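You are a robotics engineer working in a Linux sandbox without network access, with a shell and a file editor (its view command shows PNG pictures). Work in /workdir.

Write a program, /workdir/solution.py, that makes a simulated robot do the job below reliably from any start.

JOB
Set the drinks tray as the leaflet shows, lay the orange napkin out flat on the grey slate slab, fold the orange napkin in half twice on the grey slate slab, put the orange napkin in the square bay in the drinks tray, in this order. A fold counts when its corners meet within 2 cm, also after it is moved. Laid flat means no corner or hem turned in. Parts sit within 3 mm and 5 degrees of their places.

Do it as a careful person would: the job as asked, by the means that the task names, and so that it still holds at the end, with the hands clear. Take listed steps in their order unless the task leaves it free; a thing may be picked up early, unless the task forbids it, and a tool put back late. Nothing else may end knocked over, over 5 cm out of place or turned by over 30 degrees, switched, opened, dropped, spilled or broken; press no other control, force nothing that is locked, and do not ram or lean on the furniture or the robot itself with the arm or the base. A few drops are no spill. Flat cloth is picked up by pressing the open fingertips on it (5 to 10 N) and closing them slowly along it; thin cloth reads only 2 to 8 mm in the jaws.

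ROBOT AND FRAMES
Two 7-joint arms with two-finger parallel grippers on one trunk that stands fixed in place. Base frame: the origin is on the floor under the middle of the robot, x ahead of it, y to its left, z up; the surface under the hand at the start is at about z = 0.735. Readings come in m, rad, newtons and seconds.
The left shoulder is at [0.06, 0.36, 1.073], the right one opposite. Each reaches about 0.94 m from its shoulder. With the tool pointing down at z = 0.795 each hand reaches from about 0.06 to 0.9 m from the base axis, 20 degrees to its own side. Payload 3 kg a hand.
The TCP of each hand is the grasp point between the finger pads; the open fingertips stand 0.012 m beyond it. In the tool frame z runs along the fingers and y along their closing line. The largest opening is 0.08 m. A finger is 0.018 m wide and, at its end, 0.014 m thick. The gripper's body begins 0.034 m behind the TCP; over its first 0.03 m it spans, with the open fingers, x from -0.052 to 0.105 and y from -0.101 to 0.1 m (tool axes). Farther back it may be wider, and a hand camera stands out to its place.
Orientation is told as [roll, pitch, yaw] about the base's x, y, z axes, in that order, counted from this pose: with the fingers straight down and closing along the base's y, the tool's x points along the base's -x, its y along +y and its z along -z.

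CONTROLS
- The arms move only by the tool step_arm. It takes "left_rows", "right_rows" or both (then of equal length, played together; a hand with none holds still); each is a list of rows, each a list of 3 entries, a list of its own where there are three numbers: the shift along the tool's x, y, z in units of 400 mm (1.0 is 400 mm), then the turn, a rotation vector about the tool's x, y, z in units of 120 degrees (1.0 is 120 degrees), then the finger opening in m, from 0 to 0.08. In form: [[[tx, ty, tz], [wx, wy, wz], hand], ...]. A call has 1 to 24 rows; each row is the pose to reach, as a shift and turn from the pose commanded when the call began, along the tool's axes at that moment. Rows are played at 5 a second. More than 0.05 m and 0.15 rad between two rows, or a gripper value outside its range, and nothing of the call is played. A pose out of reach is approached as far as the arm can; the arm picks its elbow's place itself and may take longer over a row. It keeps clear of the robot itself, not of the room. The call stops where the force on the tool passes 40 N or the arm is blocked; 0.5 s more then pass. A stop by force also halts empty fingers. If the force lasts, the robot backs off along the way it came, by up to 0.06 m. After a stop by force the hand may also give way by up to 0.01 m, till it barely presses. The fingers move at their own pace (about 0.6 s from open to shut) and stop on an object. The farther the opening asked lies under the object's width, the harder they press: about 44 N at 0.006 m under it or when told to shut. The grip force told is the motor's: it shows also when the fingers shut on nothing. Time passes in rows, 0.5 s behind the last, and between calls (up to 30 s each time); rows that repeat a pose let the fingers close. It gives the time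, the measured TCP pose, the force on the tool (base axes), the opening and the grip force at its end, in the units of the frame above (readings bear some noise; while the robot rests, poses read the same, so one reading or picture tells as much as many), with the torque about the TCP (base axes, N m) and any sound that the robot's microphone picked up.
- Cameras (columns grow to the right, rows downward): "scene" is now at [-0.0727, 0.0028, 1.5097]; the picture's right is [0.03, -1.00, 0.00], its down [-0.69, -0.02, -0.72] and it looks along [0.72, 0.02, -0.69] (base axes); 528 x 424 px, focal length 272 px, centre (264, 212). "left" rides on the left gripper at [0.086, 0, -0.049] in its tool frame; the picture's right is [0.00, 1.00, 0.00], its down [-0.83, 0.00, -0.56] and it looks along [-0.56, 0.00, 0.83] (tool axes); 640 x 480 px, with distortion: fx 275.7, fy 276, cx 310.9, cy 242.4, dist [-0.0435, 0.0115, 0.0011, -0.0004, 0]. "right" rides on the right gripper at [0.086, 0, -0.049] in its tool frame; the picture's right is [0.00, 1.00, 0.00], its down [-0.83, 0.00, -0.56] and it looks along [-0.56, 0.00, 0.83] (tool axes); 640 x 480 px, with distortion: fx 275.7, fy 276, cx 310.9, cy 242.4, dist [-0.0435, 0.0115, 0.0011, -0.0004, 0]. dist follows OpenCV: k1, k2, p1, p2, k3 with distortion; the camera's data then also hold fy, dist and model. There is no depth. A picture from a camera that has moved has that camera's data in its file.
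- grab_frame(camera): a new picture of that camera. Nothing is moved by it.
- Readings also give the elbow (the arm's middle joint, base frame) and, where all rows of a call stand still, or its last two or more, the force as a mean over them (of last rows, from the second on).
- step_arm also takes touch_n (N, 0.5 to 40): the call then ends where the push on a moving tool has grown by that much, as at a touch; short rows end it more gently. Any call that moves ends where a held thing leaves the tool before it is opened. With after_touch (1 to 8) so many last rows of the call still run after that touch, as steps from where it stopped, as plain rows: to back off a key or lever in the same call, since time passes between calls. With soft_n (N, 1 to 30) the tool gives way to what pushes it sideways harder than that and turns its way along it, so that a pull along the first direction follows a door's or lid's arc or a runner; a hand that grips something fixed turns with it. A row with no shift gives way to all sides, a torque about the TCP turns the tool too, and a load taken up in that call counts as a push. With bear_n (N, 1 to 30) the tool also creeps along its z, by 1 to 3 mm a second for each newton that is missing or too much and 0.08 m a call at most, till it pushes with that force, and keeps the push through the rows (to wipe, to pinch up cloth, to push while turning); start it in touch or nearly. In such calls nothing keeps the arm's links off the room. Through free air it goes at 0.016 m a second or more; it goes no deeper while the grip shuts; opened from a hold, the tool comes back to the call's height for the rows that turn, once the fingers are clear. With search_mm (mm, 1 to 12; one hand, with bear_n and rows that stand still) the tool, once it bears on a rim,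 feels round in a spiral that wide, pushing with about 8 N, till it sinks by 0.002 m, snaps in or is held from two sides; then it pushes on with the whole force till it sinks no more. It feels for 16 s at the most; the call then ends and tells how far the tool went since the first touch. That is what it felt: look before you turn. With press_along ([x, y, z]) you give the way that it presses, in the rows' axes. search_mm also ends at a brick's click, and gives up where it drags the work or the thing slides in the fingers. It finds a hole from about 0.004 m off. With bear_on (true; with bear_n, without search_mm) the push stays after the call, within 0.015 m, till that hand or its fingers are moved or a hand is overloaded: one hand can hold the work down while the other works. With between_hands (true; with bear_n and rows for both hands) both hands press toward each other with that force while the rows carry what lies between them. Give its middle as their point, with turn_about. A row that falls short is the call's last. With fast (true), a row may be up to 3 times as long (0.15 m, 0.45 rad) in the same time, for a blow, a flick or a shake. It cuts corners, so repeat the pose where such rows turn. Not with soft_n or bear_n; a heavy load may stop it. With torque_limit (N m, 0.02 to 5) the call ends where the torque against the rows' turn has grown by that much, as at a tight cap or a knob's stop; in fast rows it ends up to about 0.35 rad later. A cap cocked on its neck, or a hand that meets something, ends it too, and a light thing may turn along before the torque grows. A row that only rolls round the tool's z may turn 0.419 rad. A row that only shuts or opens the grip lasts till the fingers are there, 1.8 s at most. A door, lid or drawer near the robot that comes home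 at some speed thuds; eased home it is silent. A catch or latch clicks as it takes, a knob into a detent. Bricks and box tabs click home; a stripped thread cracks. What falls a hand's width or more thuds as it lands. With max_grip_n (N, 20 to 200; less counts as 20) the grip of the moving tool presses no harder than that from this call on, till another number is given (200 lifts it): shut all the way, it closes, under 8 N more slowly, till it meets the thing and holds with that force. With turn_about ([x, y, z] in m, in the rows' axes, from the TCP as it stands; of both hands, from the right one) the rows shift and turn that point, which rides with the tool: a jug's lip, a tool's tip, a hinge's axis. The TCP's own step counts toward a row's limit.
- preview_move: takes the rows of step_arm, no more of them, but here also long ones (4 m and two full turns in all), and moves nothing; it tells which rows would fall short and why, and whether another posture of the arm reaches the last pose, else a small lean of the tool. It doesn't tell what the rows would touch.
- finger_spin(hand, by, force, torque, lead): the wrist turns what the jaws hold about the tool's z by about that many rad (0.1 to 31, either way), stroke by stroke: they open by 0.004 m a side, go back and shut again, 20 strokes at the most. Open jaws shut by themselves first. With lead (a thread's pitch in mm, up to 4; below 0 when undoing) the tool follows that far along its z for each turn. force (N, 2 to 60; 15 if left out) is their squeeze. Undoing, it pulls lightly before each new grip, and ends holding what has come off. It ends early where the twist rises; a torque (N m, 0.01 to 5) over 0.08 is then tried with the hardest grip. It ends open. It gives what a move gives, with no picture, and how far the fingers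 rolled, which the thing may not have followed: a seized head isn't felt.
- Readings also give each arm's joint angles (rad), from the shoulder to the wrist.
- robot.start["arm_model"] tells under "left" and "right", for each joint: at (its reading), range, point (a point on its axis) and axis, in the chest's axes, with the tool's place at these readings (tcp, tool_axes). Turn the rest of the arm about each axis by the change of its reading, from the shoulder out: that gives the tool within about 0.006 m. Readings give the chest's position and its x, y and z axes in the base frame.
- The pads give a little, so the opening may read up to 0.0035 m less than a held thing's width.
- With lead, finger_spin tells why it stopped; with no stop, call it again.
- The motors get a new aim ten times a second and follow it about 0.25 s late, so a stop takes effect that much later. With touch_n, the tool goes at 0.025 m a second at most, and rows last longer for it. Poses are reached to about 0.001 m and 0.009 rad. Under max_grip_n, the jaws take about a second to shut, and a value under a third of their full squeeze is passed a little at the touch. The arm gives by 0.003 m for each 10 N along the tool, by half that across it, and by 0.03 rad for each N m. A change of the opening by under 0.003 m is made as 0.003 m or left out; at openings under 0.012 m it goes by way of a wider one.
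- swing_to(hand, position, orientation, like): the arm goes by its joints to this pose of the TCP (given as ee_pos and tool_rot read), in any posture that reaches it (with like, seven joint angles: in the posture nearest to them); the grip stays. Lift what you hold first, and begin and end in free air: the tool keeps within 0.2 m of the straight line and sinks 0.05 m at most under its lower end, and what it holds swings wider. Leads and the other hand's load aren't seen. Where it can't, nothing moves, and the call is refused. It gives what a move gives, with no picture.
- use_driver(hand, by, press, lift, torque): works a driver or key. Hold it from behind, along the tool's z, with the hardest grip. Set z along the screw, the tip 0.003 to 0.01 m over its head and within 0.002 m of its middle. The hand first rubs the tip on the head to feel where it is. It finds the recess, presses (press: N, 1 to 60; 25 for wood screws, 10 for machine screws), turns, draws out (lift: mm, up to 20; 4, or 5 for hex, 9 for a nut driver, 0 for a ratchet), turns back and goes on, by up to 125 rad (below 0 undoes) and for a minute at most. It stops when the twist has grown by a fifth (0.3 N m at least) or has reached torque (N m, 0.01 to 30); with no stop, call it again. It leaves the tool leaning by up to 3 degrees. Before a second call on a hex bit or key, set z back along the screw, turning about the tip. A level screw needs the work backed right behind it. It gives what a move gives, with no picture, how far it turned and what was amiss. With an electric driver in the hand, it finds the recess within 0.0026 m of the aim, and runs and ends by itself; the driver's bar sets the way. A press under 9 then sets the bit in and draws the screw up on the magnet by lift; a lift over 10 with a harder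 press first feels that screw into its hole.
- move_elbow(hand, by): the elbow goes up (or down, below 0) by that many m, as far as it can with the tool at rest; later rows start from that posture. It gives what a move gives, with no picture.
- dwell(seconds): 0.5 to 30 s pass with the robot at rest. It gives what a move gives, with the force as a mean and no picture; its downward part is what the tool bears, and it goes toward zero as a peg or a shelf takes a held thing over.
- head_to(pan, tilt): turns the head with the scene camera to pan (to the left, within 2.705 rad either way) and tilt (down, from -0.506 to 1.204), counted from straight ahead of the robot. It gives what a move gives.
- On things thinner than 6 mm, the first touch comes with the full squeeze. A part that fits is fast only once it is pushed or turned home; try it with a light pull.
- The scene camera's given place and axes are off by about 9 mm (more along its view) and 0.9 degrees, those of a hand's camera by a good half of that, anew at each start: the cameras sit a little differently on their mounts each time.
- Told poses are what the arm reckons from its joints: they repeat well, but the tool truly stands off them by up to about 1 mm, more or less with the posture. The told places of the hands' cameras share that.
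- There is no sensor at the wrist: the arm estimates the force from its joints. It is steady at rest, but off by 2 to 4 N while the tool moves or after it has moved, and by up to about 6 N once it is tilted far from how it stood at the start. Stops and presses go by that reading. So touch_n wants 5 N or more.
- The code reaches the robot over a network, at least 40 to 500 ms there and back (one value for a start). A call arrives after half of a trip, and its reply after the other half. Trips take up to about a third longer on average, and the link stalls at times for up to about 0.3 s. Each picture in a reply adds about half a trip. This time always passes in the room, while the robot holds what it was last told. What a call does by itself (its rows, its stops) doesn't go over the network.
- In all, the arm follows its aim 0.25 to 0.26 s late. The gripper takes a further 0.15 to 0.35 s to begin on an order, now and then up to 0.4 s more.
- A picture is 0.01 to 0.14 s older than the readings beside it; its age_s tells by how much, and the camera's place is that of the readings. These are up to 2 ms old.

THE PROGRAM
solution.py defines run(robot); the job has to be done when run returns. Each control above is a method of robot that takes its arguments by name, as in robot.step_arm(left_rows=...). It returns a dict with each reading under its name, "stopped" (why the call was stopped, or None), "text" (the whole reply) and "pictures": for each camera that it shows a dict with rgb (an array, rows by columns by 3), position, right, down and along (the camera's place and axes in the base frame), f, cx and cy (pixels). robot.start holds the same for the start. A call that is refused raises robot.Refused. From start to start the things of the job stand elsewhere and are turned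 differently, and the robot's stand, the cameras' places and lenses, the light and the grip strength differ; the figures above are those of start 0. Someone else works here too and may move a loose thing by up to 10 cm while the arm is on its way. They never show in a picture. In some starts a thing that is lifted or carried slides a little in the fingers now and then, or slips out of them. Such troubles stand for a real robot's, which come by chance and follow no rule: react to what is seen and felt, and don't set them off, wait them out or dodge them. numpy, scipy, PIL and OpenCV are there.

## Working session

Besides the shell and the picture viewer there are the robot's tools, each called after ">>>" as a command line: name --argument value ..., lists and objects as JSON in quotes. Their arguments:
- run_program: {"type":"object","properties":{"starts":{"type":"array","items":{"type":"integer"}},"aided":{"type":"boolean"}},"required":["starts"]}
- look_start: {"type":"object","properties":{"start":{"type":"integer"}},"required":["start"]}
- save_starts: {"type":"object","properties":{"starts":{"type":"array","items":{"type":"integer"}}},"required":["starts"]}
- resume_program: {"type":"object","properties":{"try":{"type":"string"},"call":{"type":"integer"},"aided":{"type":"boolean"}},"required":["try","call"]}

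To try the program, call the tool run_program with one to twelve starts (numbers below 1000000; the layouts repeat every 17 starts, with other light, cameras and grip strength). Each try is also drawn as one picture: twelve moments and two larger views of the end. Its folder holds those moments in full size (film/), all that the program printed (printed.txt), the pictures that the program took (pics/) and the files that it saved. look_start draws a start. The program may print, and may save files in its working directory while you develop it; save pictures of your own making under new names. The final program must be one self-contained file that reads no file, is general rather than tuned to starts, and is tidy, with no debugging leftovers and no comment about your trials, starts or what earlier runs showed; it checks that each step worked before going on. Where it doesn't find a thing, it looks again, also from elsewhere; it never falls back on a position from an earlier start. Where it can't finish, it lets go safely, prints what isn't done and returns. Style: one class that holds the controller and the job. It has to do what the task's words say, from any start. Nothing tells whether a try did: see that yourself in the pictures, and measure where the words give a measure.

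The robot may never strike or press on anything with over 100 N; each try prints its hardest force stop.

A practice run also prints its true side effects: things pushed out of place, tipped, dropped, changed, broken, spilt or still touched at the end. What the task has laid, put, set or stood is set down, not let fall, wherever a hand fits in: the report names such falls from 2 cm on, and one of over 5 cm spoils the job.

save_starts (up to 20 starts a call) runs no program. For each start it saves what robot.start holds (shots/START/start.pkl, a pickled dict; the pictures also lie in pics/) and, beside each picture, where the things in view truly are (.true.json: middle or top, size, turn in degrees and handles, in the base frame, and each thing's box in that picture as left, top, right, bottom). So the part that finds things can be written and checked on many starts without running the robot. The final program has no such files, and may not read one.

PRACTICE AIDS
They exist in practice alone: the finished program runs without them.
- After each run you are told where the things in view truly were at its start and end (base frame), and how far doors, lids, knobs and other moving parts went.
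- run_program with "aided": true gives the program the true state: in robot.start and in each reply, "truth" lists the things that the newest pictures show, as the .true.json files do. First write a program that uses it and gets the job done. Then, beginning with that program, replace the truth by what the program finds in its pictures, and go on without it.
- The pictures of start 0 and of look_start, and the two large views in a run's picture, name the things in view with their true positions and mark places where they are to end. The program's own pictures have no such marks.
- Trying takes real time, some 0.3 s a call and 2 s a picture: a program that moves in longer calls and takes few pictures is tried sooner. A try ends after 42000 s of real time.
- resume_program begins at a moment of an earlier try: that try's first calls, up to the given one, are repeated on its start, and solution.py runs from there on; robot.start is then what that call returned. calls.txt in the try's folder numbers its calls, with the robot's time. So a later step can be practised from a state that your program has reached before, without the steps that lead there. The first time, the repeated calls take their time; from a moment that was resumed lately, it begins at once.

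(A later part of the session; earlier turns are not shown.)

>>> run_program --starts '[65,66,67,68,70,74,80,81]' --aided true

```text
start 65: the program ran to its end; ended at 1570 s after 650 calls; force stops 0; side effects: none; picture: runs/037_start65/film.png
truly, at the start (base frame, m): walnut drinks tray middle [0.793, -0.068, 0.746], turned -86.0 degrees; walnut wine decanter middle [0.918, -0.332, 0.799], turned 164.0 degrees; amber glass stopper middle [0.844, -0.331, 0.753], turned 90.0 degrees; green liqueur glass middle [0.604, 0.103, 0.762], turned -145.0 degrees; green liqueur glass middle [0.636, -0.005, 0.762], turned 97.0 degrees; green liqueur glass middle [0.538, 0.013, 0.762], turned 127.0 degrees; green liqueur glass middle [0.634, -0.094, 0.762], turned 107.0 degrees; green liqueur glass middle [0.577, -0.184, 0.762], turned 81.0 degrees; green liqueur glass middle [0.563, -0.09, 0.762], turned -43.0 degrees; yellow olive pot middle [0.655, -0.33, 0.759], turned -96.0 degrees; yellow pot lid middle [0.566, -0.291, 0.75], turned -46.0 degrees; orange napkin middle [0.68, 0.356, 0.753], its own corners [[0.709, 0.403, 0.736], [0.736, 0.315, 0.746], [0.737, 0.331, 0.743], [0.625, 0.449, 0.736]], 27% lying open; grey slate slab top [0.72, 0.313, 0.735], turned 0.0 degrees; square bay in the drinks tray top [0.786, 0.026, 0.743], turned -86.0 degrees; wooden stopper ring middle [0.738, -0.342, 0.743], turned -90.0 degrees; green roof middle [0.645, 0.597, 0.759], turned -90.0 degrees
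truly, at the end (base frame, m): walnut drinks tray middle [0.793, -0.068, 0.746], turned -86.0 degrees; walnut wine decanter middle [0.842, -0.1, 0.807], turned 161.0 degrees; amber glass stopper middle [0.842, -0.1, 0.875], turned 107.0 degrees; green liqueur glass middle [0.869, -0.226, 0.77], turned -129.0 degrees; green liqueur glass middle [0.74, -0.235, 0.77], turned 135.0 degrees; green liqueur glass middle [0.8, -0.175, 0.77], turned 128.0 degrees; green liqueur glass middle [0.736, -0.179, 0.77], turned 112.0 degrees; green liqueur glass middle [0.863, -0.17, 0.77], turned 82.0 degrees; green liqueur glass middle [0.804, -0.23, 0.77], turned -17.0 degrees; yellow olive pot middle [0.746, -0.107, 0.767], turned -96.0 degrees; yellow pot lid middle [0.746, -0.108, 0.799], turned -38.0 degrees; orange napkin middle [0.782, 0.016, 0.746], its own corners [[0.717, -0.043, 0.744], [0.715, -0.046, 0.745], [0.714, -0.035, 0.745], [0.722, -0.042, 0.755]], 27% lying open; grey slate slab top [0.72, 0.313, 0.735], turned 0.0 degrees; square bay in the drinks tray top [0.786, 0.027, 0.743], turned -86.0 degrees; small round cheese middle [0.58, 0.742, 0.756], turned 120.0 degrees; green roof middle [0.645, 0.597, 0.759], turned -90.0 degrees

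start 66: the program ran to its end; ended at 1464 s after 619 calls; force stops 0; side effects: none; picture: runs/037_start66/film.png
truly, at the start (base frame, m): walnut drinks tray middle [0.781, -0.096, 0.746], turned -87.0 degrees; walnut wine decanter middle [0.86, -0.349, 0.799], turned -13.0 degrees; amber glass stopper middle [0.753, -0.334, 0.754], turned -82.0 degrees; green liqueur glass middle [0.55, 0.077, 0.762], turned 142.0 degrees; green liqueur glass middle [0.624, -0.284, 0.762], turned 11.0 degrees; green liqueur glass middle [0.561, -0.024, 0.762], turned -105.0 degrees; green liqueur glass middle [0.577, -0.103, 0.762], turned 87.0 degrees; green liqueur glass middle [0.558, -0.167, 0.762], turned -171.0 degrees; green liqueur glass middle [0.555, -0.288, 0.762], turned -122.0 degrees; yellow olive pot middle [0.666, -0.362, 0.759], turned -89.0 degrees; yellow pot lid middle [0.569, -0.383, 0.75], turned 128.0 degrees; orange napkin middle [0.693, 0.332, 0.75], its own corners [[0.708, 0.388, 0.736], [0.747, 0.304, 0.738], [0.74, 0.32, 0.769], [0.608, 0.416, 0.736]], 32% lying open; grey slate slab top [0.72, 0.313, 0.735], turned 0.0 degrees; square bay in the drinks tray top [0.776, -0.001, 0.743], turned -87.0 degrees; wooden stopper ring middle [0.753, -0.334, 0.743], turned -82.0 degrees
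truly, at the end (base frame, m): walnut drinks tray middle [0.781, -0.096, 0.746], turned -87.0 degrees; walnut wine decanter middle [0.83, -0.129, 0.807], turned 12.0 degrees; amber glass stopper middle [0.83, -0.129, 0.876], turned -14.0 degrees; green liqueur glass middle [0.852, -0.255, 0.77], turned 156.0 degrees; green liqueur glass middle [0.788, -0.259, 0.77], turned 10.0 degrees; green liqueur glass middle [0.721, -0.206, 0.77], turned -142.0 degrees; green liqueur glass middle [0.724, -0.262, 0.77], turned 86.0 degrees; green liqueur glass middle [0.785, -0.202, 0.77], turned -179.0 degrees; green liqueur glass middle [0.85, -0.2, 0.77], turned -95.0 degrees; yellow olive pot middle [0.732, -0.135, 0.767], turned -127.0 degrees; yellow pot lid middle [0.732, -0.135, 0.799], turned 120.0 degrees; orange napkin middle [0.774, -0.01, 0.746], its own corners [[0.709, -0.065, 0.744], [0.706, -0.07, 0.744], [0.703, -0.061, 0.749], [0.709, -0.062, 0.752]], 27% lying open; grey slate slab top [0.72, 0.313, 0.735], turned 0.0 degrees; square bay in the drinks tray top [0.776, -0.001, 0.743], turned -87.0 degrees; small round cheese middle [0.58, 0.742, 0.756], turned 120.0 degrees; green roof middle [0.645, 0.597, 0.759], turned -90.0 degrees

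start 67: the program ran to its end; ended at 1947 s after 756 calls; force stops 3, the hardest at 53 N; side effects: none; picture: runs/037_start67/film.png
truly, at the start (base frame, m): walnut drinks tray middle [0.787, -0.064, 0.746], turned -86.0 degrees; walnut wine decanter middle [0.815, -0.323, 0.799], turned -10.0 degrees; amber glass stopper middle [0.85, -0.394, 0.753], turned 45.0 degrees; green liqueur glass middle [0.595, 0.117, 0.762], turned -90.0 degrees; green liqueur glass middle [0.606, 0.052, 0.762], turned 85.0 degrees; green liqueur glass middle [0.618, -0.01, 0.762], turned 125.0 degrees; green liqueur glass middle [0.583, -0.085, 0.762], turned -84.0 degrees; green liqueur glass middle [0.624, -0.2, 0.762], turned 56.0 degrees; green liqueur glass middle [0.56, -0.296, 0.762], turned -47.0 degrees; yellow olive pot middle [0.662, -0.349, 0.759], turned -81.0 degrees; yellow pot lid middle [0.577, -0.382, 0.75], turned -60.0 degrees; orange napkin middle [0.665, 0.297, 0.751], its own corners [[0.682, 0.332, 0.736], [0.73, 0.276, 0.747], [0.708, 0.279, 0.769], [0.584, 0.379, 0.736]], 30% lying open; square bay in the drinks tray top [0.781, 0.031, 0.743], turned -86.0 degrees; wooden stopper ring middle [0.738, -0.342, 0.743], turned -90.0 degrees
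truly, at the end (base frame, m): walnut drinks tray middle [0.787, -0.064, 0.746], turned -86.0 degrees; walnut wine decanter middle [0.836, -0.097, 0.807], turned 5.0 degrees; amber glass stopper middle [0.836, -0.096, 0.875], turned 63.0 degrees; green liqueur glass middle [0.862, -0.222, 0.77], turned -75.0 degrees; green liqueur glass middle [0.73, -0.175, 0.77], turned 48.0 degrees; green liqueur glass middle [0.733, -0.231, 0.77], turned 95.0 degrees; green liqueur glass middle [0.797, -0.226, 0.77], turned -92.0 degrees; green liqueur glass middle [0.794, -0.171, 0.77], turned 53.0 degrees; green liqueur glass middle [0.858, -0.165, 0.77], turned -45.0 degrees; yellow olive pot middle [0.739, -0.104, 0.767], turned -67.0 degrees; yellow pot lid middle [0.74, -0.104, 0.799], turned -63.0 degrees; orange napkin middle [0.774, 0.024, 0.748], its own corners [[0.715, -0.039, 0.752], [0.73, -0.033, 0.745], [0.717, -0.04, 0.745], [0.711, -0.032, 0.751]], 26% lying open; grey slate slab top [0.72, 0.313, 0.735], turned 0.0 degrees; square bay in the drinks tray top [0.781, 0.031, 0.743], turned -86.0 degrees; small round cheese middle [0.58, 0.742, 0.756], turned 120.0 degrees; green roof middle [0.645, 0.597, 0.759], turned -90.0 degrees

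start 68: the program ran to its end; ended at 1922 s after 740 calls; force stops 0; side effects: none; picture: runs/037_start68/film.png
truly, at the start (base frame, m): walnut drinks tray middle [0.782, -0.018, 0.746], turned 80.0 degrees; walnut wine decanter middle [0.858, -0.311, 0.799], turned -165.0 degrees; amber glass stopper middle [0.745, -0.262, 0.753], turned -100.0 degrees; green liqueur glass middle [0.532, -0.031, 0.762], turned 97.0 degrees; green liqueur glass middle [0.566, 0.134, 0.762], turned 172.0 degrees; green liqueur glass middle [0.595, -0.088, 0.762], turned -99.0 degrees; green liqueur glass middle [0.598, -0.011, 0.762], turned 92.0 degrees; green liqueur glass middle [0.544, -0.296, 0.762], turned -6.0 degrees; green liqueur glass middle [0.606, -0.21, 0.762], turned -73.0 degrees; yellow olive pot middle [0.63, -0.286, 0.759], turned 2.0 degrees; yellow pot lid middle [0.574, -0.374, 0.75], turned -114.0 degrees; orange napkin middle [0.7, 0.343, 0.751], its own corners [[0.73, 0.403, 0.736], [0.717, 0.276, 0.736], [0.732, 0.311, 0.766], [0.619, 0.429, 0.736]], 31% lying open; grey slate slab top [0.72, 0.313, 0.735], turned 0.0 degrees; square bay in the drinks tray top [0.765, -0.111, 0.743], turned 80.0 degrees; wooden stopper ring middle [0.738, -0.342, 0.743], turned -90.0 degrees
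truly, at the end (base frame, m): walnut drinks tray middle [0.782, -0.018, 0.746], turned 80.0 degrees; walnut wine decanter middle [0.743, 0.026, 0.807], turned 174.0 degrees; amber glass stopper middle [0.742, 0.025, 0.875], turned -32.0 degrees; green liqueur glass middle [0.863, 0.075, 0.77], turned 82.0 degrees; green liqueur glass middle [0.871, 0.132, 0.77], turned 180.0 degrees; green liqueur glass middle [0.799, 0.088, 0.77], turned -115.0 degrees; green liqueur glass middle [0.808, 0.143, 0.77], turned 143.0 degrees; green liqueur glass middle [0.745, 0.152, 0.77], turned -15.0 degrees; green liqueur glass middle [0.736, 0.099, 0.77], turned -22.0 degrees; yellow olive pot middle [0.837, 0.011, 0.767], turned -89.0 degrees; yellow pot lid middle [0.836, 0.01, 0.799], turned 172.0 degrees; orange napkin middle [0.689, 0.347, 0.738], its own corners [[0.824, 0.403, 0.74], [0.559, 0.408, 0.736], [0.56, 0.412, 0.737], [0.8, 0.41, 0.736]], 49% lying open; grey slate slab top [0.72, 0.313, 0.735], turned 0.0 degrees; square bay in the drinks tray top [0.765, -0.111, 0.743], turned 80.0 degrees; small round cheese middle [0.58, 0.742, 0.756], turned 120.0 degrees; green roof middle [0.645, 0.597, 0.759], turned -90.0 degrees

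start 70: the program ran to its end; ended at 1647 s after 644 calls; force stops 0; side effects: none; picture: runs/037_start70/film.png
truly, at the start (base frame, m): walnut drinks tray middle [0.768, -0.121, 0.746], turned 89.0 degrees; walnut wine decanter middle [0.834, -0.383, 0.799], turned -37.0 degrees; amber glass stopper middle [0.655, -0.351, 0.753], turned 99.0 degrees; green liqueur glass middle [0.524, -0.009, 0.762], turned -158.0 degrees; green liqueur glass middle [0.607, -0.051, 0.762], turned -98.0 degrees; green liqueur glass middle [0.612, -0.175, 0.762], turned 101.0 degrees; green liqueur glass middle [0.569, 0.068, 0.762], turned -89.0 degrees; green liqueur glass middle [0.612, -0.257, 0.762], turned -163.0 degrees; green liqueur glass middle [0.525, -0.321, 0.762], turned -138.0 degrees; yellow olive pot middle [0.654, -0.425, 0.759], turned -81.0 degrees; yellow pot lid middle [0.567, -0.409, 0.75], turned -79.0 degrees; orange napkin middle [0.711, 0.222, 0.752], its own corners [[0.747, 0.256, 0.736], [0.753, 0.17, 0.764], [0.749, 0.187, 0.766], [0.68, 0.33, 0.736]], 30% lying open; grey slate slab top [0.72, 0.263, 0.735], turned 0.0 degrees; square bay in the drinks tray top [0.766, -0.216, 0.743], turned 89.0 degrees; wooden stopper ring middle [0.738, -0.392, 0.743], turned -90.0 degrees; brass acorn cap middle [0.785, 0.465, 0.747], turned -90.0 degrees
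truly, at the end (base frame, m): walnut drinks tray middle [0.768, -0.122, 0.746], turned 88.0 degrees; walnut wine decanter middle [0.723, -0.085, 0.807], turned -10.0 degrees; amber glass stopper middle [0.723, -0.085, 0.875], turned 87.0 degrees; green liqueur glass middle [0.836, 0.04, 0.77], turned -151.0 degrees; green liqueur glass middle [0.772, 0.04, 0.77], turned -81.0 degrees; green liqueur glass middle [0.708, -0.014, 0.77], turned 93.0 degrees; green liqueur glass middle [0.836, -0.017, 0.77], turned -98.0 degrees; green liqueur glass middle [0.719, 0.041, 0.772], turned 101.0 degrees; green liqueur glass middle [0.772, -0.015, 0.77], turned -116.0 degrees; yellow olive pot middle [0.82, -0.086, 0.767], turned -59.0 degrees; yellow pot lid middle [0.819, -0.086, 0.799], turned -56.0 degrees; orange napkin middle [0.76, -0.223, 0.746], its own corners [[0.691, -0.276, 0.744], [0.688, -0.278, 0.752], [0.684, -0.267, 0.751], [0.693, -0.273, 0.752]], 27% lying open; grey slate slab top [0.72, 0.263, 0.735], turned 0.0 degrees; square bay in the drinks tray top [0.766, -0.216, 0.743], turned 88.0 degrees; small round cheese middle [0.58, 0.692, 0.756], turned 120.0 degrees; green roof middle [0.645, 0.547, 0.759], turned -90.0 degrees

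start 74: the program ran to its end; ended at 1920 s after 728 calls; force stops 1, the hardest at 40 N; side effects: none; picture: runs/037_start74/film.png
truly, at the start (base frame, m): walnut drinks tray middle [0.784, 0.026, 0.746], turned 84.0 degrees; walnut wine decanter middle [0.866, -0.254, 0.799], turned -49.0 degrees; amber glass stopper middle [0.676, -0.226, 0.754], turned -113.0 degrees; green liqueur glass middle [0.597, 0.161, 0.762], turned -55.0 degrees; green liqueur glass middle [0.536, 0.058, 0.762], turned -69.0 degrees; green liqueur glass middle [0.607, 0.055, 0.762], turned 174.0 degrees; green liqueur glass middle [0.568, -0.043, 0.762], turned 148.0 degrees; green liqueur glass middle [0.613, -0.131, 0.762], turned -89.0 degrees; green liqueur glass middle [0.587, -0.191, 0.762], turned -71.0 degrees; yellow olive pot middle [0.658, -0.309, 0.759], turned -86.0 degrees; yellow pot lid middle [0.573, -0.287, 0.75], turned -155.0 degrees; orange napkin middle [0.657, 0.37, 0.75], its own corners [[0.692, 0.431, 0.736], [0.697, 0.324, 0.75], [0.679, 0.343, 0.788], [0.585, 0.461, 0.736]], 33% lying open; grey slate slab top [0.72, 0.363, 0.735], turned 0.0 degrees; square bay in the drinks tray top [0.774, -0.069, 0.743], turned 84.0 degrees; wooden stopper ring middle [0.676, -0.226, 0.743], turned -113.0 degrees; green roof middle [0.645, 0.647, 0.759], turned -90.0 degrees
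truly, at the end (base frame, m): walnut drinks tray middle [0.784, 0.026, 0.746], turned 84.0 degrees; walnut wine decanter middle [0.744, 0.067, 0.807], turned -40.0 degrees; amber glass stopper middle [0.744, 0.067, 0.876], turned -76.0 degrees; green liqueur glass middle [0.797, 0.132, 0.77], turned -85.0 degrees; green liqueur glass middle [0.738, 0.195, 0.77], turned -54.0 degrees; green liqueur glass middle [0.732, 0.138, 0.77], turned -171.0 degrees; green liqueur glass middle [0.802, 0.187, 0.77], turned 171.0 degrees; green liqueur glass middle [0.867, 0.179, 0.77], turned -96.0 degrees; green liqueur glass middle [0.86, 0.125, 0.77], turned -85.0 degrees; yellow olive pot middle [0.838, 0.056, 0.767], turned -93.0 degrees; yellow pot lid middle [0.838, 0.056, 0.799], turned -170.0 degrees; orange napkin middle [0.707, 0.384, 0.737], its own corners [[0.571, 0.51, 0.74], [0.834, 0.515, 0.74], [0.829, 0.26, 0.746], [0.579, 0.253, 0.736]], 96% lying open; grey slate slab top [0.72, 0.363, 0.735], turned 0.0 degrees; square bay in the drinks tray top [0.774, -0.069, 0.743], turned 84.0 degrees; green roof middle [0.645, 0.647, 0.759], turned -90.0 degrees; small round cheese middle [0.58, 0.792, 0.756], turned 120.0 degrees

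start 80: the program ran to its end; ended at 1525 s after 617 calls; force stops 0; side effects: none; picture: runs/037_start80/film.png
truly, at the start (base frame, m): walnut drinks tray middle [0.757, -0.132, 0.746], turned -91.0 degrees; walnut wine decanter middle [0.906, -0.432, 0.799], turned -146.0 degrees; amber glass stopper middle [0.808, -0.366, 0.754], turned -91.0 degrees; green liqueur glass middle [0.605, -0.034, 0.762], turned -47.0 degrees; green liqueur glass middle [0.536, -0.023, 0.762], turned 109.0 degrees; green liqueur glass middle [0.569, -0.122, 0.762], turned -4.0 degrees; green liqueur glass middle [0.565, -0.214, 0.762], turned 117.0 degrees; green liqueur glass middle [0.606, -0.292, 0.762], turned -87.0 degrees; green liqueur glass middle [0.655, -0.38, 0.762], turned -109.0 degrees; yellow olive pot middle [0.652, -0.459, 0.759], turned -99.0 degrees; yellow pot lid middle [0.569, -0.412, 0.75], turned -89.0 degrees; orange napkin middle [0.728, 0.174, 0.75], its own corners [[0.736, 0.236, 0.736], [0.811, 0.16, 0.736], [0.711, 0.05, 0.759], [0.628, 0.253, 0.736]], 42% lying open; grey slate slab top [0.72, 0.213, 0.735], turned 0.0 degrees; square bay in the drinks tray top [0.759, -0.037, 0.743], turned -91.0 degrees; wooden stopper ring middle [0.808, -0.366, 0.743], turned -91.0 degrees; brass acorn cap middle [0.785, 0.415, 0.747], turned -90.0 degrees
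truly, at the end (base frame, m): walnut drinks tray middle [0.757, -0.132, 0.746], turned -91.0 degrees; walnut wine decanter middle [0.803, -0.168, 0.807], turned -153.0 degrees; amber glass stopper middle [0.803, -0.168, 0.875], turned -85.0 degrees; green liqueur glass middle [0.69, -0.237, 0.77], turned -26.0 degrees; green liqueur glass middle [0.69, -0.293, 0.77], turned 153.0 degrees; green liqueur glass middle [0.754, -0.294, 0.77], turned 18.0 degrees; green liqueur glass middle [0.817, -0.296, 0.77], turned 117.0 degrees; green liqueur glass middle [0.754, -0.239, 0.77], turned -52.0 degrees; green liqueur glass middle [0.818, -0.24, 0.77], turned -116.0 degrees; yellow olive pot middle [0.706, -0.167, 0.767], turned -114.0 degrees; yellow pot lid middle [0.705, -0.168, 0.799], turned -98.0 degrees; orange napkin middle [0.757, -0.043, 0.747], its own corners [[0.696, -0.102, 0.744], [0.68, -0.093, 0.744], [0.692, -0.1, 0.747], [0.691, -0.099, 0.749]], 26% lying open; grey slate slab top [0.72, 0.213, 0.735], turned 0.0 degrees; square bay in the drinks tray top [0.759, -0.037, 0.743], turned -91.0 degrees; small round cheese middle [0.58, 0.642, 0.756], turned 120.0 degrees; small round cheese middle [0.58, 0.712, 0.756], turned 50.0 degrees

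start 81: the program ran to its end; ended at 1553 s after 650 calls; force stops 0; side effects: none; picture: runs/037_start81/film.png
truly, at the start (base frame, m): walnut drinks tray middle [0.799, -0.103, 0.746], turned 92.0 degrees; walnut wine decanter middle [0.841, -0.406, 0.799], turned 28.0 degrees; amber glass stopper middle [0.753, -0.501, 0.753], turned 50.0 degrees; green liqueur glass middle [0.538, -0.016, 0.762], turned -107.0 degrees; green liqueur glass middle [0.645, -0.248, 0.762], turned 76.0 degrees; green liqueur glass middle [0.616, 0.008, 0.762], turned -79.0 degrees; green liqueur glass middle [0.645, -0.137, 0.762], turned 66.0 degrees; green liqueur glass middle [0.723, -0.357, 0.762], turned -143.0 degrees; green liqueur glass middle [0.614, -0.384, 0.762], turned 167.0 degrees; yellow olive pot middle [0.558, -0.459, 0.759], turned -83.0 degrees; yellow pot lid middle [0.526, -0.315, 0.75], turned -26.0 degrees; orange napkin middle [0.731, 0.203, 0.749], its own corners [[0.772, 0.239, 0.736], [0.773, 0.151, 0.753], [0.736, 0.153, 0.74], [0.659, 0.297, 0.737]], 36% lying open; grey slate slab top [0.72, 0.213, 0.735], turned 0.0 degrees; square bay in the drinks tray top [0.802, -0.198, 0.743], turned 92.0 degrees; wooden stopper ring middle [0.738, -0.442, 0.743], turned -90.0 degrees
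truly, at the end (base frame, m): walnut drinks tray middle [0.799, -0.103, 0.746], turned 92.0 degrees; walnut wine decanter middle [0.753, -0.069, 0.807], turned 51.0 degrees; amber glass stopper middle [0.753, -0.069, 0.875], turned 36.0 degrees; green liqueur glass middle [0.86, 0.005, 0.77], turned -114.0 degrees; green liqueur glass middle [0.733, 0.001, 0.77], turned 84.0 degrees; green liqueur glass middle [0.858, 0.062, 0.77], turned -70.0 degrees; green liqueur glass middle [0.795, 0.06, 0.77], turned 51.0 degrees; green liqueur glass middle [0.73, 0.056, 0.77], turned -141.0 degrees; green liqueur glass middle [0.797, 0.003, 0.77], turned -163.0 degrees; yellow olive pot middle [0.849, -0.067, 0.767], turned -128.0 degrees; yellow pot lid middle [0.849, -0.067, 0.799], turned 5.0 degrees; orange napkin middle [0.803, -0.206, 0.749], its own corners [[0.729, -0.243, 0.744], [0.736, -0.264, 0.752], [0.73, -0.255, 0.75], [0.735, -0.257, 0.75]], 26% lying open; grey slate slab top [0.72, 0.213, 0.735], turned 0.0 degrees; square bay in the drinks tray top [0.802, -0.198, 0.743], turned 92.0 degrees; small round cheese middle [0.58, 0.642, 0.756], turned 120.0 degrees; small round cheese middle [0.58, 0.712, 0.756], turned 50.0 degrees
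```

```bash
cd /workdir && ls && ls dev && wc -l dev/p*.py
```

```text
dev
lsall.py
pics
runs
shots
solution.py
start0
v
ba.pkl
bak034
bak035
base0.py
build.sh
cal.pkl
crop.py
cv.py
ed.py
fl.py
ik.py
jt.py
lc.sh
lf.sh
lg.sh
lint.py
lp.py
ls.py
mock.py
mont.py
off.py
old_xf_comb.py
old_xf_face.py
old_xf_scoop.py
p0_head.py
p1_motion.py
p2_camera.py
p3_trayvision.py
p4_partvision.py
p5_plan.py
p6_tray.py
p7_clothvision.py
p8_cloth.py
p9_fold.py
pv.py
queue.txt
smoke.sh
t_apex.py
t_ba.py
t_cal.py
t_det.py
t_droop.py
t_prof.py
t_reach.py
tail.py
x1.py
x10.py
x11.py
x12.py
x13.py
x14.py
x14b.py
x15.py
x16.py
x2.py
x3.py
x4.py
x5.py
x6.py
x7.py
x8.py
x9.py
xc.py
xf.py
xlib.py
xp.py
zc.py
   169 dev/p0_head.py
    79 dev/p1_motion.py
    95 dev/p2_camera.py
   104 dev/p3_trayvision.py
   245 dev/p4_partvision.py
   142 dev/p5_plan.py
   379 dev/p6_tray.py
    98 dev/p7_clothvision.py
   329 dev/p8_cloth.py
   204 dev/p9_fold.py
    10 dev/pv.py
  1854 total
```

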